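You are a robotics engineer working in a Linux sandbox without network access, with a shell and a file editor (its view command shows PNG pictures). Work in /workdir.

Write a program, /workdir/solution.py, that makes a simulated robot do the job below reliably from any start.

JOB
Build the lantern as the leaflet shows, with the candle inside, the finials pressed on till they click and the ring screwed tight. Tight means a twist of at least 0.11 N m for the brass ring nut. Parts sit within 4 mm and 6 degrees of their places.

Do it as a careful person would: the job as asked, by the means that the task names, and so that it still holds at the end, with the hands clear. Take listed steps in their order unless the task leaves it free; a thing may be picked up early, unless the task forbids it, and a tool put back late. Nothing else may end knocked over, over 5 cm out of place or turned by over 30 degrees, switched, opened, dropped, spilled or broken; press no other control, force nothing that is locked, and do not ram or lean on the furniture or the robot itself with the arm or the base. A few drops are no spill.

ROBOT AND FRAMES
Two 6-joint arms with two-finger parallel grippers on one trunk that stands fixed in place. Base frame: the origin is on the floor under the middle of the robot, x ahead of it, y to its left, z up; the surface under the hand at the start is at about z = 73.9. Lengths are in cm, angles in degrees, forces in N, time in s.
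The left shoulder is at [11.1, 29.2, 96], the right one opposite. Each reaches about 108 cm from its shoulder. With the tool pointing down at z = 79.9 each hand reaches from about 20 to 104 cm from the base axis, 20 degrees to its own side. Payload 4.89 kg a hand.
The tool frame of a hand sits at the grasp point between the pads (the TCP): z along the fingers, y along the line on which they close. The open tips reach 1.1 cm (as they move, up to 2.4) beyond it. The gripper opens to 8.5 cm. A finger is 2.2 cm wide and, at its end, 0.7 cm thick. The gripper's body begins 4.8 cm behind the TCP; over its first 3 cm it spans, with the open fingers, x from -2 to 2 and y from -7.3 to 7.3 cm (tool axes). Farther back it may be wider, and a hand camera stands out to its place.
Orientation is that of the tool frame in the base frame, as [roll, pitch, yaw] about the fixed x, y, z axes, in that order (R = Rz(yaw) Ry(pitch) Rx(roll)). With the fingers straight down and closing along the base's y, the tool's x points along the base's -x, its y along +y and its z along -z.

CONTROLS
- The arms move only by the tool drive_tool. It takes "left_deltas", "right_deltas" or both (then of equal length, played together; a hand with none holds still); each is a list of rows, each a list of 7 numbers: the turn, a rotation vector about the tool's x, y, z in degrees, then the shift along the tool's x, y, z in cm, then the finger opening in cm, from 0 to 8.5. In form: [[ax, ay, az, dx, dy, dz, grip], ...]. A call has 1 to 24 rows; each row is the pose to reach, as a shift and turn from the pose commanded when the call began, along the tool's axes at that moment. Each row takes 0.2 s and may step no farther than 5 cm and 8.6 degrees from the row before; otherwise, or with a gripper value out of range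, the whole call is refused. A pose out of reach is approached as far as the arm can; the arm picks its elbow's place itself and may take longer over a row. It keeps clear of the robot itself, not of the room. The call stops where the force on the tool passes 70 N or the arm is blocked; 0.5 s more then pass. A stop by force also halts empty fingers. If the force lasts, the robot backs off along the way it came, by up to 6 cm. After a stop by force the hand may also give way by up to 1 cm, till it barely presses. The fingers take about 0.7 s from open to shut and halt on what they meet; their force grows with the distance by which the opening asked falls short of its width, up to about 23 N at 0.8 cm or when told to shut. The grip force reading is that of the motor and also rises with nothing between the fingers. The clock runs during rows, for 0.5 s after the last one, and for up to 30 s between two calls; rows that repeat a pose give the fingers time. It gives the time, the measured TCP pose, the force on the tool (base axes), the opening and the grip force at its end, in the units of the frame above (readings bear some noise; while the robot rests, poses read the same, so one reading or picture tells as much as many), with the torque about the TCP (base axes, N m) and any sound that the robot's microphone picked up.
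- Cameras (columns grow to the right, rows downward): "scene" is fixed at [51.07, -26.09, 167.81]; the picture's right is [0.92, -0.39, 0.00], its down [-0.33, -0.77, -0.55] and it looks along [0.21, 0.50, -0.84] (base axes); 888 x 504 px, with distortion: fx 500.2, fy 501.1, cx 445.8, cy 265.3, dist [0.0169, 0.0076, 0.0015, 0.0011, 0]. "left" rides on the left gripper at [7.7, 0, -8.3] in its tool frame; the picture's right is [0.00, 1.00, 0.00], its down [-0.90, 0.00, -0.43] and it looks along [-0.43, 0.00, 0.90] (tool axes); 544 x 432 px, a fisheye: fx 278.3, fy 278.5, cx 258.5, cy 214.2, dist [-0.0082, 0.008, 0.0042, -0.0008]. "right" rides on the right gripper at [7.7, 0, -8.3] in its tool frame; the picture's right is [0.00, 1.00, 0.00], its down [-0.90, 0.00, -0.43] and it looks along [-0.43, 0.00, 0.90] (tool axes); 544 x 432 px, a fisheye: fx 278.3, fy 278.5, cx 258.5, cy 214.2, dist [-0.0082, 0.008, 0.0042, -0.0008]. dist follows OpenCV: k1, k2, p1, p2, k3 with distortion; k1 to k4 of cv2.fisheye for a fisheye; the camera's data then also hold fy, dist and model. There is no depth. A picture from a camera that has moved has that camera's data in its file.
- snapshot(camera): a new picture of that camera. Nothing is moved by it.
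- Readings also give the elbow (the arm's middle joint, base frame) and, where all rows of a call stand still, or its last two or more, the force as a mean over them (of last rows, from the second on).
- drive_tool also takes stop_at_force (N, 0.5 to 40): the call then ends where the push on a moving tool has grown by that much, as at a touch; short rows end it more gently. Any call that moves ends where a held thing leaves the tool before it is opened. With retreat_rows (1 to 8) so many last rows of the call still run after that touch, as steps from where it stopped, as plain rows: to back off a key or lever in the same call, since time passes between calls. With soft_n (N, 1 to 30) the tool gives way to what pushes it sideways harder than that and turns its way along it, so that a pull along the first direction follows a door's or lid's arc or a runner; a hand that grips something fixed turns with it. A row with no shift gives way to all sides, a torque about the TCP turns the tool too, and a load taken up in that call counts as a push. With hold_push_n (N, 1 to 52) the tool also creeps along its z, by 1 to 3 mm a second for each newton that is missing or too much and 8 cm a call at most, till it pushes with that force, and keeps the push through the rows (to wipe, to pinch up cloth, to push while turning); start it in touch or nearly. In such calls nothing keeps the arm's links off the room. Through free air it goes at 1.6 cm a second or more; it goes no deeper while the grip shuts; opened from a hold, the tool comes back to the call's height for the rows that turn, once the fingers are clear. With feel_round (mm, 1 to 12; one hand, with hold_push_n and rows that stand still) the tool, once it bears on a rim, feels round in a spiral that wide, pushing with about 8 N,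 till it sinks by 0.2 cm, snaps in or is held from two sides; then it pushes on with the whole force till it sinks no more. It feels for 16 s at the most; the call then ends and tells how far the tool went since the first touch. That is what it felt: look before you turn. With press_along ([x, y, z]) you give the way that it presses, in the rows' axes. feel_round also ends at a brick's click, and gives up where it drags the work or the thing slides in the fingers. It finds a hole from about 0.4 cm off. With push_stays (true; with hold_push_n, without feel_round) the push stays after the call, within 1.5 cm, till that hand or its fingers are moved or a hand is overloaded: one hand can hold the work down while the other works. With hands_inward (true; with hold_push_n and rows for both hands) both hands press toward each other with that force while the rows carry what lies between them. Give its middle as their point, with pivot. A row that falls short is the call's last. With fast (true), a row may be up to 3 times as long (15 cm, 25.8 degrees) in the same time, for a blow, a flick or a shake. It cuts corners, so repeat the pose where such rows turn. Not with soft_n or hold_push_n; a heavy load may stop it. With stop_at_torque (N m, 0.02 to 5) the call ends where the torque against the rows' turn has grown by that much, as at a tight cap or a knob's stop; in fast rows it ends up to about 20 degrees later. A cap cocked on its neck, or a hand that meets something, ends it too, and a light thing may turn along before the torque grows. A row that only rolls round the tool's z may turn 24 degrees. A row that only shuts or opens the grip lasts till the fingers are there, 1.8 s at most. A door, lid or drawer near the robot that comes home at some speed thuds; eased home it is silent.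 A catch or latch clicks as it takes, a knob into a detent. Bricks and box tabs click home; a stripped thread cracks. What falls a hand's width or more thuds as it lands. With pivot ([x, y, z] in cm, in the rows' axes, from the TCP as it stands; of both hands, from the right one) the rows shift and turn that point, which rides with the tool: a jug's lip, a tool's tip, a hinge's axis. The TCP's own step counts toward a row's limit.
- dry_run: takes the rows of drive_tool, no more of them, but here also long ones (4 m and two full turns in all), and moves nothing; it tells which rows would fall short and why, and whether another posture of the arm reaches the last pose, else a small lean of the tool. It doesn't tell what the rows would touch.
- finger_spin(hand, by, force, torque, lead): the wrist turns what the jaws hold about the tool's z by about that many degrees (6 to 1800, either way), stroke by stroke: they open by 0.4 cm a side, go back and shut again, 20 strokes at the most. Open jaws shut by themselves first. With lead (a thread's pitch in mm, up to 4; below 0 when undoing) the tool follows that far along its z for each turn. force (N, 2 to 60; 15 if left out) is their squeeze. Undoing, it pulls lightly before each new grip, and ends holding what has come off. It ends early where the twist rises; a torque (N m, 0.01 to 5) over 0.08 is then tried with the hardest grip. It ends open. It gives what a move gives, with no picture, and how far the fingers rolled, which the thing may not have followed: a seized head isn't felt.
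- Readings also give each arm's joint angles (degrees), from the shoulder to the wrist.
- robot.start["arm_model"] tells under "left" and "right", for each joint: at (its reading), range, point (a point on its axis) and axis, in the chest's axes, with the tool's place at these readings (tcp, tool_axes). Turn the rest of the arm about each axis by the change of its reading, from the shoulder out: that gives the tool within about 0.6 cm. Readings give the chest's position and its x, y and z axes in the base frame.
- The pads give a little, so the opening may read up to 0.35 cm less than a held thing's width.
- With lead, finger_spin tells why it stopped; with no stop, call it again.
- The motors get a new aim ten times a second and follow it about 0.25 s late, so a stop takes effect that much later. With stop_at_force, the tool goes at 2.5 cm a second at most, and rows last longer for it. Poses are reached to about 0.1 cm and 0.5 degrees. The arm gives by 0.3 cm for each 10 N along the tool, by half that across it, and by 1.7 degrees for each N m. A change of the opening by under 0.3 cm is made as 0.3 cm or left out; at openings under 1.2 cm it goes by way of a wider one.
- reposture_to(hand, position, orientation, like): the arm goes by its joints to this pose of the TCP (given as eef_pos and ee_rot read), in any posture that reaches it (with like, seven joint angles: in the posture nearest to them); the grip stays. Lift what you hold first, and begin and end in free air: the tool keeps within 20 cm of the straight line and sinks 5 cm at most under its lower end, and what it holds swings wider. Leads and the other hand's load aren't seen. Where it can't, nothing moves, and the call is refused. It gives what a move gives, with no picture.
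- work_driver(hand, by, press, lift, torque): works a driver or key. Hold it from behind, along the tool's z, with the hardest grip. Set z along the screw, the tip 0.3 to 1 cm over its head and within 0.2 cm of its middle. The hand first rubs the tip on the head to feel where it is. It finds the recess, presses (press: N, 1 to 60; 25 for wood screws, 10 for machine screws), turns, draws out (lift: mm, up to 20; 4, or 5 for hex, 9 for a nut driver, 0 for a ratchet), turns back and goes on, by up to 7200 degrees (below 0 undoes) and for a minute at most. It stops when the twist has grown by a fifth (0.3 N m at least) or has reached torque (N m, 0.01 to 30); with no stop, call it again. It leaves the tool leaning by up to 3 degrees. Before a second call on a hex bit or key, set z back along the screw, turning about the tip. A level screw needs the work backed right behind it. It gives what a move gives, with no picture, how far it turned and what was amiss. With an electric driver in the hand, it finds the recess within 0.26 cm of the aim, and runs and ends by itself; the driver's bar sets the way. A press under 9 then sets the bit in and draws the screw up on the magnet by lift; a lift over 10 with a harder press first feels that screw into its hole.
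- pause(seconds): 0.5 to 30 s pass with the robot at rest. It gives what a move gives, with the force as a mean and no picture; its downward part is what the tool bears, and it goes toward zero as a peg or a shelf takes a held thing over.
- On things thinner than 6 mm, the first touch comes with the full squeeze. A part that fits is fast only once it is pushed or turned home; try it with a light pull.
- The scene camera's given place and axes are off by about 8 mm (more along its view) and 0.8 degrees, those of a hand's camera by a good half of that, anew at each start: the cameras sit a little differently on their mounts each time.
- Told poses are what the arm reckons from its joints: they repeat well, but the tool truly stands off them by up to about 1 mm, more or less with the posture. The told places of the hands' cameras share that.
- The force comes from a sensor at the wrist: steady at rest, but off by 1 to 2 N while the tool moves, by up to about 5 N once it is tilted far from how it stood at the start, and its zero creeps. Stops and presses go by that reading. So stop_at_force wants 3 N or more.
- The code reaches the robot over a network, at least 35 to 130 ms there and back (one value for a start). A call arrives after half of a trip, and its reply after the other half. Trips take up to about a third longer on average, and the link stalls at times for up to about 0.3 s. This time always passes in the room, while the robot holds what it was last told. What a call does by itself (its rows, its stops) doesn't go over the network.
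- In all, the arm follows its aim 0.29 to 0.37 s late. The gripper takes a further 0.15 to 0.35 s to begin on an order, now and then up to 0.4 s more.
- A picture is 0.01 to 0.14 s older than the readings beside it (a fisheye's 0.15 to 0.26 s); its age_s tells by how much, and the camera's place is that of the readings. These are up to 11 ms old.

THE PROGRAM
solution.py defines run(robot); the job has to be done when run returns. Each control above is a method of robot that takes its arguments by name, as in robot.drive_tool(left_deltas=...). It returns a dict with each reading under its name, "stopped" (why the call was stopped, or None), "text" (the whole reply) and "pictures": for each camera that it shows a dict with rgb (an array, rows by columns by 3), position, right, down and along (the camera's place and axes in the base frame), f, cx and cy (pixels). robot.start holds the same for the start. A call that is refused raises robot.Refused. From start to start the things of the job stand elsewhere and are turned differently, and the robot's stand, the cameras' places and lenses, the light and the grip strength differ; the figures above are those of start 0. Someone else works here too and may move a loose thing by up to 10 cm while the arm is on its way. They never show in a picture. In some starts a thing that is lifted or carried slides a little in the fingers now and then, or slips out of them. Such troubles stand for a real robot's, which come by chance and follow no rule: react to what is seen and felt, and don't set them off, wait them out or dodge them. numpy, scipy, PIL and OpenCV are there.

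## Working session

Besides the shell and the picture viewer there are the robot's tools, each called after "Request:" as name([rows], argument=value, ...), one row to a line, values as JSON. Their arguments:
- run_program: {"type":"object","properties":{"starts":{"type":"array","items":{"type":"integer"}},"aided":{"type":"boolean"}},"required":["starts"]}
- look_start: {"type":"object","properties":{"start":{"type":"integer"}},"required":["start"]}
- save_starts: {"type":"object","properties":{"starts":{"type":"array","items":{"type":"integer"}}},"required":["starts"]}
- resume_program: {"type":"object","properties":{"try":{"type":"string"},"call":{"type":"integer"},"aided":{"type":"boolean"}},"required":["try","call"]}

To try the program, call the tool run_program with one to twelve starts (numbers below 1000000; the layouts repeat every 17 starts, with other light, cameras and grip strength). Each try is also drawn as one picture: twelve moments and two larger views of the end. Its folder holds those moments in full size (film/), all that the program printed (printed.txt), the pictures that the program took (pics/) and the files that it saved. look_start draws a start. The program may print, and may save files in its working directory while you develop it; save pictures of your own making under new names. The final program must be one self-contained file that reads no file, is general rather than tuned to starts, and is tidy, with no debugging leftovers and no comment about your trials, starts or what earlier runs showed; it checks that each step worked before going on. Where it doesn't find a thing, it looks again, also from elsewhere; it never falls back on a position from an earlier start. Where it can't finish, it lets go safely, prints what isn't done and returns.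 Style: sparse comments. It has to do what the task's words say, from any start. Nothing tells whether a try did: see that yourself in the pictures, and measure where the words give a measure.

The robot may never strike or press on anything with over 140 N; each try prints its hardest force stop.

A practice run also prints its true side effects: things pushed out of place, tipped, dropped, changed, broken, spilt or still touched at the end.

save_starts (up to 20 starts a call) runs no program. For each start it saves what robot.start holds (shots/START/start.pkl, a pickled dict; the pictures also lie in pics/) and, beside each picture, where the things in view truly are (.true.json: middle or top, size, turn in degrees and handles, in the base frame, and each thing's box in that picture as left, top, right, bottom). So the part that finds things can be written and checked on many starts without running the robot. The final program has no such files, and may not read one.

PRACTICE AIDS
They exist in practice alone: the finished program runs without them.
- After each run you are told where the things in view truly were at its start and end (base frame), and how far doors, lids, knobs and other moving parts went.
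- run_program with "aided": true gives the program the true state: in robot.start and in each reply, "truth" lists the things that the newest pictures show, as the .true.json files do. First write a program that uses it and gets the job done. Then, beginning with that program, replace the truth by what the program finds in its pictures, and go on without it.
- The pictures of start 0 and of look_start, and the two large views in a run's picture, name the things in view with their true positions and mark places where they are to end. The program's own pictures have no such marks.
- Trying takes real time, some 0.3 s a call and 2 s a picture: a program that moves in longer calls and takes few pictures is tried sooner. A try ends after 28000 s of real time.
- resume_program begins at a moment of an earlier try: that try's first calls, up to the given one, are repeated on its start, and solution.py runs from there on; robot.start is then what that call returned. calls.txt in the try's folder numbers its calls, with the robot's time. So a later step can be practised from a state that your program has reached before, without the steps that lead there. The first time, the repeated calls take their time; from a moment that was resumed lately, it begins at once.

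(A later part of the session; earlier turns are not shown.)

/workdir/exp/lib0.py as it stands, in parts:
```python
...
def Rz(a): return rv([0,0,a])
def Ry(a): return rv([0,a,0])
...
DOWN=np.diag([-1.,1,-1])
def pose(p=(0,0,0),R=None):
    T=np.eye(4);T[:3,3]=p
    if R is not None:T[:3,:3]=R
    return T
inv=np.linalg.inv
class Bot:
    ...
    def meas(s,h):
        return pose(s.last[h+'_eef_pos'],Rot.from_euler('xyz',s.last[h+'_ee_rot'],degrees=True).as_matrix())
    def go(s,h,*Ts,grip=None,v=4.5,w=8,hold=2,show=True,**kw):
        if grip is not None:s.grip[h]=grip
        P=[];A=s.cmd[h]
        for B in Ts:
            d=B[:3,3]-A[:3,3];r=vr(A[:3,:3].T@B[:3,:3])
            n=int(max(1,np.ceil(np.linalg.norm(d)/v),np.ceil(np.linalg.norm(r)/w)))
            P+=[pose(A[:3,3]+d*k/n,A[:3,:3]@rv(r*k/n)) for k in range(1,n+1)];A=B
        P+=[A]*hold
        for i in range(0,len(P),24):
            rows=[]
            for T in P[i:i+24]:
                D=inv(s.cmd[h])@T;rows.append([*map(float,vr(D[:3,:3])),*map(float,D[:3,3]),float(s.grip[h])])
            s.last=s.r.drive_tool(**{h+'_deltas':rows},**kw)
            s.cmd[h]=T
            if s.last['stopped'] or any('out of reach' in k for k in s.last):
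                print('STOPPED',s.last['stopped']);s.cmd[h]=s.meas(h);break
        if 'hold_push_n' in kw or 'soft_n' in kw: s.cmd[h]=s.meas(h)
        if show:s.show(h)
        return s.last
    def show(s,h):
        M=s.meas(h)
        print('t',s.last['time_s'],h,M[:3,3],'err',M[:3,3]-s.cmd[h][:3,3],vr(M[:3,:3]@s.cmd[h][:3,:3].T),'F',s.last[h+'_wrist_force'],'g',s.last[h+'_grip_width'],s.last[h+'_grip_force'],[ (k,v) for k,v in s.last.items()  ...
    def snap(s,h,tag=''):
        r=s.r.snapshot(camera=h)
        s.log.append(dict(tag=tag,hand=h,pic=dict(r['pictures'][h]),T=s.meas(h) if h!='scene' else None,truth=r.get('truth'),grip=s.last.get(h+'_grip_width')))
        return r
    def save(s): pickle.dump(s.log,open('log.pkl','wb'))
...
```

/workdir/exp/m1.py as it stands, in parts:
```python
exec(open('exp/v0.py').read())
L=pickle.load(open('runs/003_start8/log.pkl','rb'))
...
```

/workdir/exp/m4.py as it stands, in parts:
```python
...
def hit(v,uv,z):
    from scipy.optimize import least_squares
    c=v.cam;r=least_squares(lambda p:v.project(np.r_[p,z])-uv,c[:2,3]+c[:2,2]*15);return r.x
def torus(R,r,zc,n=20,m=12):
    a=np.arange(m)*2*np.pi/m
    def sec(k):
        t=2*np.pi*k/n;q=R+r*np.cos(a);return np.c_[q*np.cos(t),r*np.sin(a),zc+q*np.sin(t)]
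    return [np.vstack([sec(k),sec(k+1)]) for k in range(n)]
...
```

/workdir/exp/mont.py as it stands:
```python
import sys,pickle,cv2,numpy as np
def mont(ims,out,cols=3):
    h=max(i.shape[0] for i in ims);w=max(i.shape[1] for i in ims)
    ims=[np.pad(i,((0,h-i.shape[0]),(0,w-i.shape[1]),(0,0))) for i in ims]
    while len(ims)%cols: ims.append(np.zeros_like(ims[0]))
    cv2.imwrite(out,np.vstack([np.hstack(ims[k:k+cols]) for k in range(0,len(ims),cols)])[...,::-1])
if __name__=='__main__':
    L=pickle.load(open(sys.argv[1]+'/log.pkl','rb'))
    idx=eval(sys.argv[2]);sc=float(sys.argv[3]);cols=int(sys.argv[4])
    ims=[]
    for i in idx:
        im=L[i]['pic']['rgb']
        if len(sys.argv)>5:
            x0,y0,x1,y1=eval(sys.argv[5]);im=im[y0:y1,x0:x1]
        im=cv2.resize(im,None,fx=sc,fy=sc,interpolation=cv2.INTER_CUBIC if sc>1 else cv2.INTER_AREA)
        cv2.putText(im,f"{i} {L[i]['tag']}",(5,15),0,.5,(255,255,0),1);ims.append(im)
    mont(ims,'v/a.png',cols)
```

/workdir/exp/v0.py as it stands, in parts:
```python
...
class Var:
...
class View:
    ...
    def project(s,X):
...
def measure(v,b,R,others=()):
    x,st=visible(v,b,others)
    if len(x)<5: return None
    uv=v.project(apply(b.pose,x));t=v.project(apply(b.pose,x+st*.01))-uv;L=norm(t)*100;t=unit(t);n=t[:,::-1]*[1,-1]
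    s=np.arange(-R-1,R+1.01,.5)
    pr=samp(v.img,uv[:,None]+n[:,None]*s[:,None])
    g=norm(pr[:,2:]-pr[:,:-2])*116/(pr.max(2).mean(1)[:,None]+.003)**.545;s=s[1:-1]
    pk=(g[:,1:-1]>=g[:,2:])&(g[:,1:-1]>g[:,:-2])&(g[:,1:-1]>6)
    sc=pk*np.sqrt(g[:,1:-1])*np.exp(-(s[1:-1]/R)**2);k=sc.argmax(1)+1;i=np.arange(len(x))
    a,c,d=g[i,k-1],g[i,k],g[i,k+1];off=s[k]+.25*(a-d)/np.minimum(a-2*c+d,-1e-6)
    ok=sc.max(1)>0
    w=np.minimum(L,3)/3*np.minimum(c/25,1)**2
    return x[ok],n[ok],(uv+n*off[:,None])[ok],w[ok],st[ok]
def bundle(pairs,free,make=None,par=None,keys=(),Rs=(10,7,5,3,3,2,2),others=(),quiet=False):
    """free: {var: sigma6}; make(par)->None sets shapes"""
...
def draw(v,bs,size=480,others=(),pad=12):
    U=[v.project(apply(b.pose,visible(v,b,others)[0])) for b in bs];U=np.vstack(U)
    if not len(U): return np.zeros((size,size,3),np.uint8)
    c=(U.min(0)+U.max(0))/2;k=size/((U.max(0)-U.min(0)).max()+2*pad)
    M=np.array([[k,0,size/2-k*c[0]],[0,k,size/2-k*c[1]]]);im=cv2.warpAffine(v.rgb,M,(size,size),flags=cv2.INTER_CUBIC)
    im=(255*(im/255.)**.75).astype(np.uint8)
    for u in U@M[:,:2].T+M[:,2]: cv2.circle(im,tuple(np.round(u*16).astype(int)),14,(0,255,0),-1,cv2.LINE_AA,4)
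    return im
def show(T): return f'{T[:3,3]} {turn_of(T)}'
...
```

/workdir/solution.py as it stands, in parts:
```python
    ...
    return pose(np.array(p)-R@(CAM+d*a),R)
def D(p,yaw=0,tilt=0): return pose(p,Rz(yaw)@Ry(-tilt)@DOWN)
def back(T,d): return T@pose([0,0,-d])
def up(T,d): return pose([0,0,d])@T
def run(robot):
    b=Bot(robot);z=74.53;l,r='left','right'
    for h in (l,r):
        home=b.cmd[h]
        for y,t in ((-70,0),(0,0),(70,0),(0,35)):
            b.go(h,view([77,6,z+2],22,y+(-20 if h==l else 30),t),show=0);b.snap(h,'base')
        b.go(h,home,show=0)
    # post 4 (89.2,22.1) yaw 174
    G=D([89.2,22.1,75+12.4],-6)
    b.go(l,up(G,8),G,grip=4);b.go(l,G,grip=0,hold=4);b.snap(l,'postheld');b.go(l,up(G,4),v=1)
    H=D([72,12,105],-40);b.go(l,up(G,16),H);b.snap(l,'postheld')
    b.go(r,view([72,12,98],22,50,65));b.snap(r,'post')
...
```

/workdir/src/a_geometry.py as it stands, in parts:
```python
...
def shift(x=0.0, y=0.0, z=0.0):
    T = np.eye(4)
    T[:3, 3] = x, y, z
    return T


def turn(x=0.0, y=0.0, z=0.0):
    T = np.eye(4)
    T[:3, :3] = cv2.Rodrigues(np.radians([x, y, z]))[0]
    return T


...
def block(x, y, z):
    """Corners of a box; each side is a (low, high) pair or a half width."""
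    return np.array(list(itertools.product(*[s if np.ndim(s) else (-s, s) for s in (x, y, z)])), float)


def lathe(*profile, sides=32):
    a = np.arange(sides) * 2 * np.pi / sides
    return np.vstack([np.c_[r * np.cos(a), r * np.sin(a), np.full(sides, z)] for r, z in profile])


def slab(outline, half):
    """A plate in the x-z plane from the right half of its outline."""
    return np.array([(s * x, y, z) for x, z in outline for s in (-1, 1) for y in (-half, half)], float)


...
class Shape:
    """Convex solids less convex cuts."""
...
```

View /workdir/v/a.png

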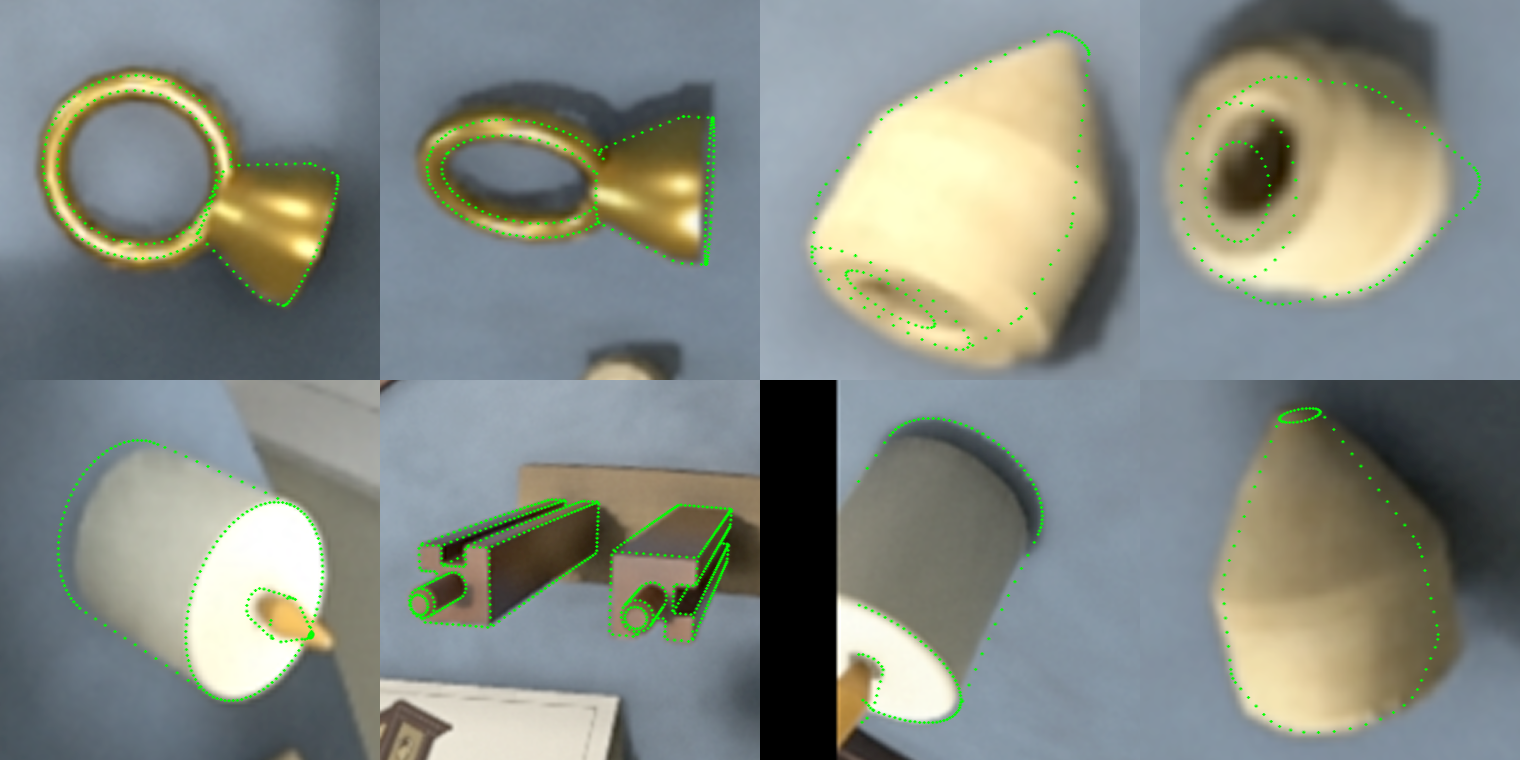

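```bash
cd /workdir; python3 - <<'EOF'
s=open('exp/v0.py').read()
s=s.replace("    pk=(g[:,1:-1]","    if getattr(b,'round',0):\n        c=np.log((pr[...,0]+.004)/(pr[...,2]+.004)).clip(-1,1.0);g=abs(c[:,2:]-c[:,:-2])*70\n    pk=(g[:,1:-1]")
open('exp/v0.py','w').write(s)
EOF
cat > exp/m5.py <<'EOF'
__name__='z'
exec(open('exp/m4.py').read())
ring=Var(shift(68.22,38.408,75.731)@turn(99.856,8.703,7.297));ring.round=1;cand.round=1
pr=dict(r0=1.2,r1=.6,h1=1.7,R=1.4,r=.25,zc=2.95)
def mk(p): ring.shape=Shape([lathe((p['r0'],0),(p['r1'],p['h1']))]+torus(p['R'],p['r'],p['zc']))
bundle([(V[i],ring) for i in(0,5,6,7)],{ring:[1,1,1,5,5,5]},mk,pr,list(pr),Rs=(5,3,3,2,2));print(show(ring.pose),ring.pose[2,:3])
pf=dict(r0=.85,r1=1.05,z1=1.15,r2=.7,z2=2.0,r3=.1,z3=2.7)
def mk(p):
    s=Shape([lathe((p['r0'],0),(p['r1'],p['z1']),(p['r2'],p['z2']),(p['r3'],p['z3']))])
    for f in fin:f.shape=s;f.round=1
fs=[f for f in fin if f.pose[1,3]>20]
mk(pf);bundle([(V[i],f) for i in(0,5,6,7) for f in fs],{f:[1,1,1,15,15,.01] for f in fs},Rs=(9,9,7,7,5,5))
bundle([(V[i],f) for i in(0,5,6,7) for f in fs],{f:[1,1,1,15,15,.01] for f in fs},mk,pf,['r0','r1','z1','r2','r3'],Rs=(5,3,3,2,2))
for f in fs:print(f.pose[:3,3],f.pose[:3,2])
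pc=dict(r=1.9,h=3.8);cand.pose[2,3]=Z
def mk(p): cand.shape=Shape([lathe((p['r']-.2,0),(p['r'],.2),(p['r'],p['h'])),lathe((.25,p['h']),(.38,4.4),(.05,5.6),sides=16)])
bundle([(V[i],cand) for i in(0,3,6,7)]+[(W[i],cand) for i in(2,4,5,6)],{cand:[1,1,.001,.001,.001,.01]},mk,pc,list(pc),Rs=(7,5,5,3,3,2,2));print(show(cand.pose))
pp=dict(a=1.1,g=.38,d=.55,top=12.4,pr=.38)
def mk(p):
    s=Shape([block(p['a'],p['a'],(1.2,p['top'])),lathe((p['pr'],p['top']),(p['pr'],14.25),(p['pr']-.12,14.4),sides=20)],[block((p['d'],p['a']),p['g'],(1.2,p['top'])),block(p['g'],(p['d'],p['a']),(1.2,p['top']))])
    for f in posts:f.shape=s
mk(pp)
bundle([(V[i],f) for i in(8,9,10) for f in posts],{f:[1,1,.001,.01,.01,3] for f in posts},mk,pp,list(pp),Rs=(3,3,2,2),others=posts)
for f in posts:print(show(f.pose))
c=np.mean([f.pose[:3,3] for f in posts],0);prk=Var(shift(c[0],c[1],Z)@turn(z=-96));pk=dict(a=10.6,b=2,h=1.7)
def mk(p): prk.shape=Shape([block(p['a'],p['b'],(0,p['h']))])
bundle([(V[i],prk) for i in(0,7,8,9,10)]+[(W[9],prk),(W[11],prk)],{prk:[1,1,.001,.001,.001,3]},mk,pk,list(pk),Rs=(5,5,5,3,3,2,2),others=posts);print(show(prk.pose),c)
pn=dict(a=3.7,t=.3,n0=2.6,n1=1.2,nz=9.7)
def mk(p):
    s=Shape([block(p['a'],p['t'],(0,11))],[slab([(p['n0'],11),(p['n1'],p['nz'])],p['t']),slab([(0,7.9),(.9,7.5),(1.55,6.8),(1.75,5.8),(1.45,4.2)],p['t']),slab([(1.45,4.2),(1.75,3.8),(1.3,3.1),(0,2.4)],p['t'])])
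    for f in pans:f.shape=s
mk(pn)
bundle([(v,f) for v in(V[14],V[15],V[13],W[4],W[7]) for f in pans],{f:[1,1,.05,.01,.01,3] for f in pans},mk,pn,list(pn),Rs=(5,3,3,2,2),others=pans)
for f in pans:print(show(f.pose))
c=np.mean([f.pose[:3,3] for f in pans],0);nrk=Var(shift(c[0],c[1],Z)@turn(z=-11));nk=dict(a=2.8,b=9,h=2.6)
def mk(p): nrk.shape=Shape([block(p['a'],p['b'],(0,p['h']))])
bundle([(v,nrk) for v in(V[14],V[15],V[13],V[18],W[4],W[7])],{nrk:[1,1,.001,.001,.001,3]},mk,nk,list(nk),Rs=(5,5,5,3,3,2,2),others=pans);print(show(nrk.pose),c)
pr=dict(a=3.4,z0=.6,z1=1.1,n=1.2,z2=3.6,z3=5.0,s=.3)
def mk(p): roof.shape=Shape([block(2.8,2.8,(0,p['z0'])),np.vstack([block(p['a'],p['a'],(p['z0'],p['z1'])),block(p['n'],p['n'],(p['z1'],p['z2']))]),block(p['n'],p['n'],(p['z2'],p['z3'])),lathe((p['s'],p['z3']),(p['s'],6.1),sides=16)])
bundle([(v,roof) for v in(V[14],V[15],V[17],V[18])],{roof:[1,1,.001,.001,.001,3]},mk,pr,list(pr),Rs=(5,5,3,3,2,2));print(show(roof.pose))
mont([draw(V[7],[ring],380),draw(V[6],[fs[0]],380,pad=5),draw(V[3],[cand],380),draw(V[18],[roof],380),draw(V[14],pans+[nrk],380,pans+[nrk]),draw(V[15],[nrk],380,pans),draw(W[9],[prk],380,posts[:3]),draw(V[14],[roof],380)],'v/a.png',4)
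# table, leaflet
from scipy.optimize import least_squares
def tri(*o): 
    r=least_squares(lambda p:np.hstack([v.project(p)-uv for v,uv in o]),[100,0,80]);return r.x,abs(r.fun).max()
s=pickle.load(open('shots/8/start.pkl','rb'));S=View(dict(pic=s['pictures']['scene'],T=None,grip=0),Var(np.eye(4)))
base.pose=shift(76.72,6.05,Z)@turn(z=-67.5);frame.pose=shift(73.56,-12.85,Z)@turn(z=88.2)
bundle([(S,b) for b in[base,frame,prk,cand]+posts+pans],{S.mount:[1]*6},others=posts+pans)
print('table',[hit(S,uv,Z) for uv in([185,96],[660,44],[192,357],[693,205])])
print('leaf bottom',[hit(S,uv,Z) for uv in([343,171],[533,156])],hit(V[13],[126,150],Z),hit(V[13],[500,160],Z))
print('top',tri((S,[310,37]),(V[12],[526,320])),tri((S,[548,18]),(V[11],[40,328])),tri((S,[310,37]),(V[8],[160,361])))
EOF
python3 exp/m5.py | sed 's/~0\.[0-9]*//g'
```

```text
res [0.56 0.43 0.47 0.61] {'r0': '1.278', 'r1': '0.562', 'h1': '1.771', 'R': '1.411', 'r': '0.292', 'zc': '2.881'}
[68.281 38.439 75.65 ] [100.449   9.601   6.798] [-0.013  0.982 -0.188]
res [1.59 1.16 0.83 0.58 1.01 0.7  0.51 1.   1.23 0.84 1.12 1.55] {}
res [1.05 0.69 0.97 0.44 0.53 0.42 0.59 0.6  0.44 0.31 0.83 0.74] {'r0': '0.996', 'r1': '1.127', 'z1': '1.215', 'r2': '0.710', 'r3': '0.062'}
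[65.303 30.325 75.932] [-0.907 -0.037 -0.42 ]
[75.023 29.415 75.865] [ 0.924 -0.032 -0.38 ]
[75.727 37.74  75.728] [ 0.823  0.535 -0.189]
res [0.56 0.27 0.61 0.56 0.31 0.5  0.33] {'r': '1.965', 'h': '3.912'}
[63.682 21.681 74.54 ] [ 0.  0. 60.]
res [0.3  0.4  0.28 0.33 0.26 0.39 0.5  0.42 1.27 0.64 0.26 0.18] {'a': '1.090', 'g': '0.391', 'd': '0.594', 'top': '12.581', 'pr': '0.406'}
[90.959 38.867 75.   ] [ -0.     -0.001 -96.183]
[90.309 33.26  75.   ] [-0.001  0.001 83.858]
[89.754 27.707 75.   ] [-0.     0.    -5.871]
[89.17  22.132 75.   ] [ -0.001  -0.001 174.453]
res [0.23 0.31 0.21 0.09 0.72 0.44 0.29] {'a': '10.985', 'b': '2.484', 'h': '1.846'}
[90.068 30.468 74.541] [  0.      0.    -95.821] [90.048 30.491 75.   ]
res [1.12 0.88 0.41 0.38 0.39 0.42 0.19 0.35 0.42 0.24 0.76 0.56 0.4  1.05] {'a': '3.705', 't': '0.287', 'n0': '2.658', 'n1': '1.317', 'nz': '9.782'}
[ 87.395 -17.178  75.229] [ -0.005   0.002 -11.434]
[ 86.522 -21.705  75.201] [ -0.001   0.001 -10.561]
[ 85.829 -26.221  75.108] [ -0.001  -0.    -11.074]
[ 84.96  -30.779  75.115] [ -0.003  -0.001 -11.486]
res [0.59 0.3  0.59 0.61 0.21 0.2 ] {'a': '3.009', 'b': '8.994', 'h': '2.621'}
[ 86.143 -24.135  74.54 ] [  0.     0.   -10.55] [ 86.177 -23.971  75.163]
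res [0.32 1.21 0.67 0.38] {'a': '3.352', 'z0': '0.813', 'z1': '1.329', 'n': '1.181', 'z2': '3.634', 'z3': '5.101', 's': '0.293'}
[ 72.639 -34.742  74.55 ] [-0.     0.    69.174]
res [0.53 0.56 0.6  0.45 0.7  0.56 0.6  0.62 1.03 0.55 0.53 0.67] {}
table [array([119.775,  56.747]), array([115.053, -50.293]), array([61.859, 59.94 ]), array([ 77.846, -49.816])]
leaf bottom [array([97.025, 23.683]), array([ 93.919, -18.052])] [ 94.403 -18.928] [97.692 24.155]
top (array([112.195,  21.804, 100.849]), np.float64(0.15500476861345192)) (array([108.488, -19.033, 101.739]), np.float64(0.1923313463270233)) (array([110.54 ,  18.664, 102.193]), np.float64(17.10226330356994))
```

View /workdir/v/a.png

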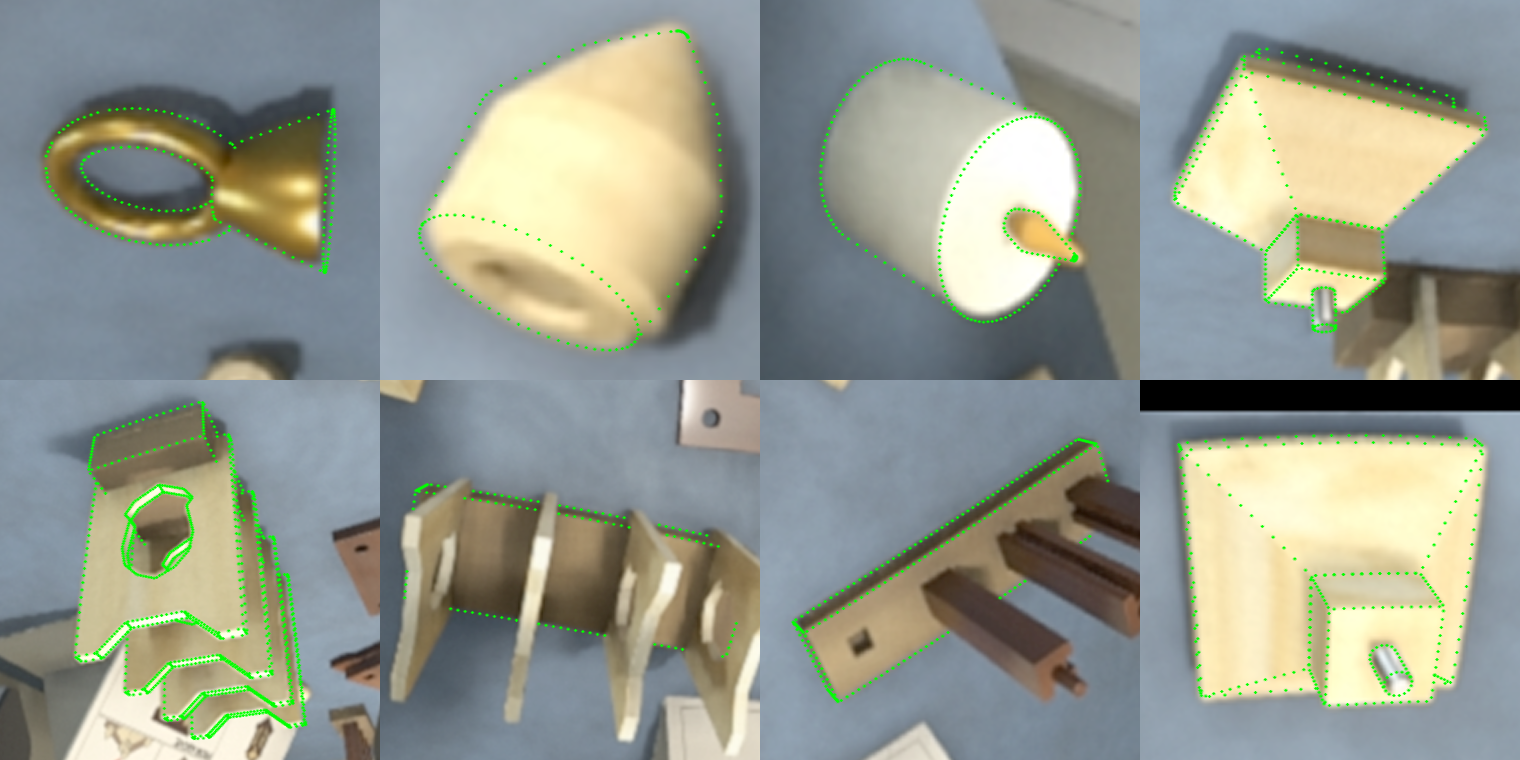

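```bash
cd /workdir; python3 - <<'EOF'
s=open('exp/lib0.py').read()
s=s.replace("and 'joints allow' not in k]","and 'joints allow' not in k and 'mean force' not in k and 'stopped in' not in k] or ''").replace("print('STOPPED',s.last['stopped'])","print('STOPPED',str(s.last['stopped']).replace(\"the commanded pose now lies on the row's line, as far along as the tool got\",'').replace('the force on the tool changed by as much as was asked','force'))")
s+='''
def D(p,yaw=0,tilt=0): return pose(p,Rz(yaw)@Ry(-tilt)@DOWN)
def back(T,d): return T@pose([0,0,-d])
def up(T,d): return pose([0,0,d])@T
def trim(b,h,T):
    b.go(h,b.cmd[h]@inv(b.meas(h))@T,show=0);b.cmd[h]=b.meas(h)
def put(b,h,T,depth,opening):
    b.go(h,up(T,depth+.6),show=0);trim(b,h,up(T,depth+.5))
    b.go(h,up(T,-.3),v=.3,stop_at_force=5);print('left over',b.meas(h)[2,3]-T[2,3])
    if b.meas(h)[2,3]-T[2,3]>.3:
        b.go(h,b.cmd[h],hold_push_n=8,feel_round=4)
        b.go(h,up(b.cmd[h],T[2,3]-b.cmd[h][2,3]-.3),v=.3,stop_at_force=5);print('left over',b.meas(h)[2,3]-T[2,3])
    b.go(h,b.cmd[h],grip=opening,show=0)
'''
open('exp/lib0.py','w').write(s)
EOF
cat > exp/e3.py <<'EOF'
def run(robot):
    b=Bot(robot);l,r='left','right';z=74.54
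    B=pose([76.72,6.05,z],Rz(-67.55))
    def at(x,y,h): return (B@[x,y,h,1])[:3]
    def pick(h,G,o,lift):
        b.go(h,up(G,lift),up(G,4),grip=o,show=0);trim(b,h,up(G,4));b.go(h,G,v=1.5,show=0);b.go(h,G,grip=0);b.snap(h,'got');b.go(h,up(G,3),v=1,hold=0,show=0);b.go(h,up(G,lift),hold=0,show=0)
    b.go(r,D([60,-25,104]),show=0)
    pick(l,D([63.68,21.66,z+3.9]),6,10);T=D(at(0,0,4.9));b.go(l,up(T,8),show=0);b.snap(l,'carried');put(b,l,T,1.4,5);b.go(l,up(T,22),show=0)
    for p,yaw,s in (((89.17,22.13),-5.6,(-1,1)),((89.75,27.7),-5.9,(1,-1)),((90.31,33.26),-6.1,(1,1)),((90.93,38.85),-6.1,(-1,-1))):
        print('POST');pick(l,D([*p,z+.5+12],yaw),4,17);T=D(at(4.4*s[0],4.4*s[1],1.1+12),22.45);b.go(l,up(T,16),show=0);b.snap(l,'carried');put(b,l,T,1.3,3.5);b.go(l,up(T,12),show=0)
    b.go(l,D([62,32,104]),show=0)
    for p,yaw,s in (((87.48,-17.28),22.45,(1,0)),((86.6,-21.8),22.45,(-1,0)),((85.75,-26.3),-67.55,(0,1)),((84.9,-30.8),-67.55,(0,-1))):
        print('PANEL');pick(r,D([*p,z+.6+10],-11),2.5,16);T=D(at(4.4*s[0],4.4*s[1],2.4+10),yaw);b.go(r,up(T,15),show=0);b.snap(r,'carried');put(b,r,T,11.2,2);b.go(r,up(T,14),show=0)
    print('FRAME');F=pose([73.56,-12.85,z],Rz(88.2))
    pick(r,D((F@[-4.46,0,2.5,1])[:3],-1.8),5,19);T=D(at(4.46,0,13.6+2.5),22.45);b.go(r,up(T,5),show=0);b.snap(r,'carried');put(b,r,T,1.9,4.5);b.go(r,up(T,10),grip=8.5,show=0);b.snap(r,'done')
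    b.go(r,D([60,-25,104]),show=0)
    b.save();print(' '*3000)
EOF
cat exp/lib0.py exp/e3.py > solution.py
```

```text
(no output)
```

Request:
run_program(starts=[8])

```text
start 8: the program ran to its end; ended at 344 s after 164 calls; force stops 0; side effects: la panel3 on the floor; picture: runs/005_start8/film.png
truly, at the start (base frame, cm): lantern base middle [76.7, 6.0, 75.7], turned -67.0 degrees; grooved post middle [90.9, 38.8, 82.2], turned -96.0 degrees; lantern panel middle [87.5, -17.3, 80.6], turned -11.0 degrees; grooved post middle [90.3, 33.3, 82.2], turned 84.0 degrees; lantern panel middle [86.6, -21.8, 80.6], turned -11.0 degrees; grooved post middle [89.7, 27.7, 82.2], turned -6.0 degrees; lantern panel middle [85.7, -26.3, 80.6], turned -11.0 degrees; grooved post middle [89.2, 22.1, 82.2], turned 174.0 degrees; lantern panel middle [84.9, -30.8, 80.6], turned -11.0 degrees; battery candle middle [63.7, 21.6, 77.3], turned 60.0 degrees; top frame middle [73.6, -12.9, 75.0], turned 88.0 degrees; lantern roof middle [72.6, -34.7, 77.6], turned 69.0 degrees; pointed finial middle [64.1, 30.2, 75.4], turned 162.0 degrees; pointed finial middle [76.1, 29.3, 75.4], turned 16.0 degrees; pointed finial middle [76.7, 38.2, 75.4], turned 45.0 degrees; pointed finial middle [91.1, 6.2, 75.4], turned -62.0 degrees
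truly, at the end (base frame, cm): lantern base middle [77.0, 6.3, 75.7], turned -69.0 degrees; grooved post middle [73.6, 16.2, 75.6], turned 118.0 degrees; lantern panel middle [93.2, 5.4, 76.2], turned 168.0 degrees; grooved post middle [78.4, 0.7, 78.6], turned 115.0 degrees; lantern panel middle [74.9, 10.9, 82.4], turned 21.0 degrees; grooved post middle [67.7, -5.2, 76.5], turned -137.0 degrees; lantern panel middle [85.3, 10.4, 76.5], turned -35.0 degrees; grooved post middle [79.3, 12.6, 82.9], turned -159.0 degrees; lantern panel middle [41.1, 11.5, 0.8], turned 27.0 degrees; battery candle middle [76.9, 6.4, 78.3], turned 65.0 degrees; top frame middle [76.8, 6.2, 81.9], turned 112.0 degrees; lantern roof middle [72.6, -34.7, 77.6], turned 69.0 degrees; pointed finial middle [64.1, 30.2, 75.4], turned 162.0 degrees; pointed finial middle [76.1, 29.3, 75.4], turned 16.0 degrees; pointed finial middle [76.7, 38.2, 75.4], turned 45.0 degrees; pointed finial middle [94.7, 4.7, 75.6], turned 81.0 degrees
```

```bash
cd /workdir; d=$(ls -d runs/*|tail -1); sed 's/err \[[^]]*\] \[[^]]*\]//' $d/printed.txt | cut -c1-400
```

```text
t 9.0 left [63.76 21.64 78.51]  F [-0.7, 0.7, 0.9] g 3.72 38.9 
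STOPPED stopped in row 8 (left hand): force; 
t 18.7 left [76.74  6.09 79.84]  F [-0.2, -0.1, 0.3] g 3.72 38.8 
left over 0.3999999999999915
t 36.0 left [76.74  6.14 79.83]  F [-1.6, -0.2, 8.3] g 3.72 38.2 [('the left tool went since the first touch', [-0.01, 0.05, -0.01])]
STOPPED stopped in row 3 (left hand): force; 
t 37.1 left [76.74  6.14 79.83]  F [-0.7, -0.5, 1.4] g 3.72 38.7 
left over 0.38999999999998636
POST
t 48.5 left [89.12 22.18 87.08]  F [-0.4, 0.1, -0.4] g 2.19 38.8 
STOPPED stopped in row 5 (left hand): force; 
t 58.0 left [79.09 11.8  88.97]  F [-0.3, -0.1, 1.4] g 2.19 38.4 
left over 1.3299999999999983
STOPPED stopped in row 3 (left hand): it sank and bears again, or is held from two sides; the commanded pose is now the measured one
t 69.2 left [79.36 11.5  87.64]  F [0.5, 0.3, 0.1] g 2.19 38.8 [('the left tool went since the first touch', [0.27, -0.3, -1.33])]
STOPPED stopped in row 3 (left hand): force; 
t 70.3 left [79.36 11.5  87.64]  F [0.3, 0.0, 0.2] g 2.19 38.4 
left over 0.0
POST
t 81.0 left [89.72 27.67 87.11]  F [-0.3, -0.3, -0.1] g 2.19 39.4 
STOPPED stopped in row 4 (left hand): force; 
t 91.0 left [74.28  0.28 88.99]  F [-1.2, 0.1, 1.7] g 2.19 39.1 
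left over 1.3499999999999943
STOPPED stopped in row 3 (left hand): it sank and bears again, or is held from two sides; the commanded pose is now the measured one
t 100.1 left [74.01  0.52 87.7 ]  F [-0.6, 0.9, 1.2] g 2.19 39.0 [('the left tool went since the first touch', [-0.27, 0.23, -1.31])]
STOPPED stopped in row 4 (left hand): force; 
t 101.4 left [74.01  0.52 87.7 ]  F [-0.7, 0.9, 1.4] g 2.19 39.0 
left over 0.060000000000002274
POST
t 113.2 left [90.23 33.25 87.05]  F [0.0, 0.0, 0.0] g 2.19 38.4 
STOPPED stopped in row 5 (left hand): force; 
t 123.3 left [82.53  3.68 88.94]  F [-0.1, -0.1, 0.4] g 2.19 39.0 
left over 1.2999999999999972
t 140.6 left [82.5   3.75 88.88]  F [-1.1, -2.3, 8.5] g 2.19 39.2 [('the left tool went since the first touch', [-0.01, 0.06, -0.09])]
STOPPED stopped in row 3 (left hand): force; 
t 141.8 left [82.46  3.73 88.84]  F [-0.2, -0.1, 0.0] g 2.19 38.2 
left over 1.2000000000000028
POST
t 153.5 left [90.94 38.85 87.01]  F [0.2, 0.1, 0.1] g 2.19 38.1 
STOPPED stopped in row 5 (left hand): force; 
t 164.0 left [70.95  8.51 88.88]  F [-0.5, 0.5, 0.4] g 2.19 39.1 
left over 1.2399999999999949
t 181.3 left [71.01  8.46 88.83]  F [-1.2, -0.2, 7.5] g 2.19 39.0 [('the left tool went since the first touch', [0.01, -0.03, -0.07])]
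STOPPED stopped in row 3 (left hand): force; 
t 182.4 left [70.96  8.46 88.83]  F [0.1, 0.7, 0.1] g 2.19 38.5 
left over 1.1899999999999977
PANEL
t 196.0 right [ 87.44 -17.34  85.13]  F [0.1, -0.3, 0.2] g 0.59 37.9 
STOPPED stopped in row 7 (right hand): force; 
t 205.4 right [78.41  1.99 97.42]  F [-0.1, -0.3, -0.2] g 0.59 37.2 
left over 10.47999999999999
STOPPED stopped in row 3 (right hand): it sank and bears again, or is held from two sides; the commanded pose is now the measured one
t 210.5 right [78.42  2.03 96.2 ]  F [0.0, 0.0, 0.1] g 0.59 37.8 [('the right tool went since the first touch', [0.08, 0.05, -0.97])]
STOPPED stopped in row 3 (right hand): force; 
t 211.7 right [78.42  2.03 96.19]  F [0.3, -0.6, -0.4] g 0.59 37.2 
left over 9.249999999999986
PANEL
t 222.6 right [ 86.61 -21.77  85.15]  F [-0.1, -0.2, 0.2] g 0.59 37.5 
STOPPED stopped in row 17 (right hand): force; 
t 240.3 right [75.05 10.11 86.96]  F [0.3, -1.2, 0.4] g 0.59 37.1 
left over 0.01999999999998181
PANEL
t 252.2 right [ 85.78 -26.29  85.1 ]  F [0.4, -0.4, -0.4] g 0.59 37.5 
STOPPED None
STOPPED None
STOPPED None
STOPPED stopped in row 20 (right hand): force; 
t 268.9 right [80.94  7.09 89.02]  F [1.4, 0.2, -0.3] g 0.59 37.5 
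left over 2.079999999999984
STOPPED stopped in row 3 (right hand): it sank and bears again, or is held from two sides; the commanded pose is now the measured one
t 274.0 right [81.22  7.21 87.49]  F [0.7, -0.7, 0.8] g 0.59 37.4 [('the right tool went since the first touch', [0.26, 0.17, -1.49])]
STOPPED stopped in row 3 (right hand): force; 
t 275.2 right [81.25  7.21 87.49]  F [0.2, -0.4, 0.8] g 0.59 38.0 
left over 0.549999999999983
STOPPED None
PANEL
t 286.6 right [ 84.94 -30.84  85.14]  F [0.1, -0.1, 0.2] g 0.59 37.0 
STOPPED stopped in row 13 (right hand): force; 
t 298.0 right [72.55  4.26 95.47]  F [-1.6, -0.8, 0.2] g 0.59 37.4 
left over 8.529999999999987
t 307.1 right [71.59  3.69 88.67]  F [-1.2, -1.3, -0.4] g 0.59 37.4 [('the right tool went since the first touch', [-1.01, -0.64, -6.73])]
STOPPED stopped in row 3 (right hand): force; 
t 308.2 right [71.65  3.72 88.62]  F [-0.7, -0.8, 0.5] g 0.59 37.1 
left over 1.6799999999999926
FRAME
t 320.2 right [ 73.41 -17.38  77.1 ]  F [-0.2, -0.6, -0.2] g 3.08 38.9 
STOPPED stopped in row 8 (right hand): force; 
t 330.0 right [78.45  1.95 91.69]  F [0.2, -0.6, -1.3] g 3.13 38.7 
left over 1.049999999999983
STOPPED stopped in row 3 (right hand): it sank and bears again, or is held from two sides; the commanded pose is now the measured one
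t 335.9 right [78.56  1.99 89.16]  F [0.4, -0.4, 0.0] g 3.16 39.6 [('the right tool went since the first touch', [0.06, 0.08, -2.26])]
t 337.7 right [78.58  1.99 90.38]  F [0.6, 0.0, -1.2] g 3.16 38.6 
left over -0.2600000000000193
                                                                                                                                                                                                                                                                                                                                                                                                                
```

```bash
cd /workdir; python3 exp/mont.py runs/005_start8 "[0,1,2,3,4,5,6,7,8,9,10,11,12,13,14,15,16,17,18,19]" 1.25 10 "185,100,335,380"; python3 -c "
import cv2,numpy as np
a=cv2.imread('v/a.png');cv2.imwrite('v/a.png',(255*(a/255.)**.6).astype(np.uint8))"
```

```text
(no output)
```

View /workdir/v/a.png

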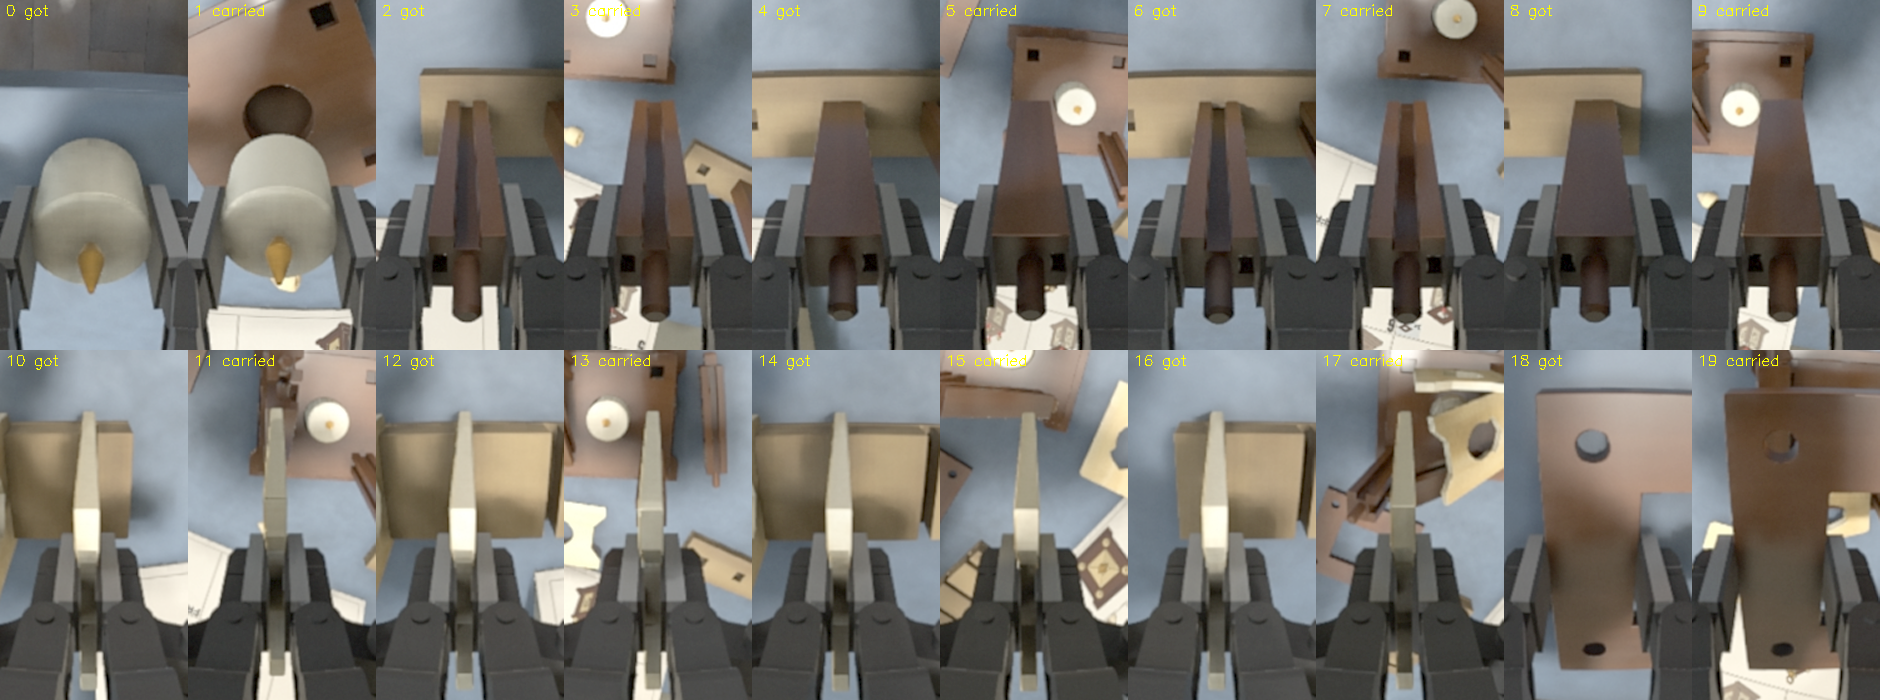

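```bash
cd /workdir; sed -i 's/if b.meas(h)\[2,3\]-T\[2,3\]>.3:/if b.meas(h)[2,3]-T[2,3]>1.0:/; s/up(T,depth+.6),show=0);trim(b,h,up(T,depth+.5))/up(T,depth+1.1),show=0);trim(b,h,up(T,depth+1))/' exp/lib0.py; sed -i "s/b.snap(h,'got');//; s/b.snap(.,'carried');//; s/b.go(h,G,grip=0)/b.go(h,G,grip=0,show=0)/" exp/e3.py; cat exp/lib0.py exp/e3.py > solution.py
```

```text
(no output)
```

Request:
run_program(starts=[8], aided=true)

```text
start 8: the program ran to its end; ended at 293 s after 132 calls; force stops 0; side effects: none; picture: runs/006_start8/film.png
truly, at the start (base frame, cm): lantern base middle [76.7, 6.0, 75.7], turned -67.0 degrees; grooved post middle [90.9, 38.8, 82.2], turned -96.0 degrees; lantern panel middle [87.5, -17.3, 80.6], turned -11.0 degrees; grooved post middle [90.3, 33.3, 82.2], turned 84.0 degrees; lantern panel middle [86.6, -21.8, 80.6], turned -11.0 degrees; grooved post middle [89.7, 27.7, 82.2], turned -6.0 degrees; lantern panel middle [85.7, -26.3, 80.6], turned -11.0 degrees; grooved post middle [89.2, 22.1, 82.2], turned 174.0 degrees; lantern panel middle [84.9, -30.8, 80.6], turned -11.0 degrees; battery candle middle [63.7, 21.6, 77.3], turned 60.0 degrees; top frame middle [73.6, -12.9, 75.0], turned 88.0 degrees; lantern roof middle [72.6, -34.7, 77.6], turned 69.0 degrees; pointed finial middle [64.1, 30.2, 75.4], turned 162.0 degrees; pointed finial middle [76.1, 29.3, 75.4], turned 16.0 degrees; pointed finial middle [76.7, 38.2, 75.4], turned 45.0 degrees; pointed finial middle [91.1, 6.2, 75.4], turned -62.0 degrees
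truly, at the end (base frame, cm): lantern base middle [76.7, 6.0, 75.7], turned -67.0 degrees; grooved post middle [70.6, 9.5, 83.0], turned -67.0 degrees; lantern panel middle [78.7, 1.2, 82.4], turned 24.0 degrees; grooved post middle [82.8, 2.9, 82.9], turned 113.0 degrees; lantern panel middle [74.8, 11.0, 82.4], turned 22.0 degrees; grooved post middle [74.6, -0.7, 83.0], turned 23.0 degrees; lantern panel middle [68.4, 2.7, 77.5], turned 118.0 degrees; grooved post middle [78.8, 12.7, 83.0], turned -157.0 degrees; lantern panel middle [69.6, 3.2, 78.6], turned -63.0 degrees; battery candle middle [76.8, 6.1, 78.3], turned 61.0 degrees; top frame middle [77.0, 6.1, 89.9], turned 110.0 degrees; lantern roof middle [72.6, -34.7, 77.6], turned 69.0 degrees; pointed finial middle [64.1, 30.2, 75.4], turned 162.0 degrees; pointed finial middle [76.1, 29.3, 75.4], turned 16.0 degrees; pointed finial middle [76.7, 38.2, 75.4], turned 45.0 degrees; pointed finial middle [91.1, 6.2, 75.4], turned -62.0 degrees
```

```bash
cd /workdir; d=$(ls -d runs/*|tail -1); sed 's/err \[[^]]*\] \[[^]]*\]//' $d/printed.txt | grep -v 'hand): force'| cut -c1-200; tail -3 $d/calls.txt | cut -c1-200
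```

```text
t 19.0 left [76.7   6.05 79.53]  F [-0.1, 0.3, 1.1] g 3.72 38.4 
left over 0.0899999999999892
POST
t 40.6 left [79.12 11.78 87.73]  F [-0.5, 0.3, 0.6] g 2.19 39.2 
left over 0.09000000000000341
POST
t 62.5 left [74.3   0.27 87.63]  F [-0.3, 0.0, 0.8] g 2.19 38.6 
left over -0.010000000000005116
POST
t 85.5 left [82.48  3.65 87.78]  F [0.0, 0.1, 0.4] g 2.19 39.1 
left over 0.14000000000000057
POST
t 108.8 left [70.98  8.43 87.62]  F [-0.1, -0.5, 0.4] g 2.19 38.5 
left over -0.01999999999999602
PANEL
t 139.4 right [78.44  2.01 87.34]  F [0.7, -0.2, 0.7] g 0.59 37.5 
left over 0.3999999999999915
PANEL
t 168.7 right [75.05 10.1  86.98]  F [0.0, -0.4, 0.7] g 0.59 37.6 
left over 0.03999999999999204
PANEL
STOPPED None
STOPPED None
STOPPED None
t 190.4 right [81.11  4.06 98.12]  F [-0.1, -0.4, 0.4] g 0.59 36.9 
left over 11.179999999999993
t 207.7 right [81.06  3.97 98.08]  F [-0.5, -0.2, 8.1] g 0.59 36.7 [('the right tool went since the first touch', [-0.03, -0.06, -0.01])]
t 208.8 right [81.01  3.98 98.08]  F [0.0, -0.3, 1.0] g 0.59 37.1 
left over 11.139999999999986
STOPPED None
PANEL
t 229.5 right [72.71  4.34 98.14]  F [0.4, -0.3, 0.3] g 0.59 37.3 
left over 11.199999999999989
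t 246.8 right [73.11  4.26 98.04]  F [-0.2, -0.4, 8.3] g 0.59 37.8 [('the right tool went since the first touch', [0.36, -0.09, -0.06])]
t 248.1 right [73.09  4.26 97.83]  F [0.1, -0.4, -0.9] g 0.59 37.0 
left over 10.889999999999986
FRAME
t 268.7 right [78.38  1.97 92.66]  F [0.3, -1.1, 0.9] g 3.08 38.7 
left over 2.019999999999982
t 286.0 right [78.5   1.91 92.38]  F [-0.2, -0.8, 5.8] g 3.08 38.7 [('the right tool went since the first touch', [0.07, 0.0, -0.26])]
t 287.5 right [78.5   1.9  91.79]  F [0.3, -1.1, -0.6] g 3.08 39.1 
left over 1.1499999999999915
                                                                                                                                                                                                        
130 290.7 s drive_tool
131 290.8 s snapshot
132 293.5 s drive_tool
```

```bash
cd /workdir; awk '$2>167 && $2<177' runs/006_start8/calls.txt; cat > exp/e4.py <<'EOF'
def run(robot):
    b=Bot(robot);l,r='left','right';z=74.54
    B=pose([76.72,6.05,z],Rz(-67.55))
    def at(x,y,h): return (B@[x,y,h,1])[:3]
    def pick(h,G,o,lift):
        b.go(h,up(G,lift),up(G,4),grip=o,show=0);trim(b,h,up(G,4));b.go(h,G,v=1.5,show=0);b.go(h,G,grip=0,show=0);b.go(h,up(G,3),v=1,hold=0,show=0);b.go(h,up(G,lift),hold=0,show=0)
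    for p,yaw,s in (((85.75,-26.3),22.45+90,(0,1)),((84.9,-30.8),22.45+90,(0,-1))):
        t=35 if s[1]>0 else 0
        if t: continue
        print('PANEL');pick(r,D([*p,z+.6+10],-11,t),2.5,16);T=D(at(4.4*s[0],4.4*s[1],2.4+10),yaw,t);b.go(r,up(T,15),show=0);put(b,r,T,11.2,2);b.go(r,up(T,14),show=0)
    print('FRAME');F=pose([73.56,-12.85,z],Rz(88.2))
    pick(r,D((F@[-4.46,0,2.5,1])[:3],-1.8),5,19);T=D(at(4.46,0,13.6+2.5),22.45);b.go(r,up(T,3),show=0);b.snap(r,'carried');put(b,r,T,1.9,4.5);b.go(r,up(T,10),grip=8.5,show=0);b.snap(r,'done')
    b.go(r,D([60,-25,104]),show=0)
    b.save();print(' '*3000)
EOF
cat exp/lib0.py exp/e4.py > solution.py
```

```text
86 168.7 s drive_tool
87 170.4 s drive_tool
88 172.3 s drive_tool
89 175.8 s drive_tool
```

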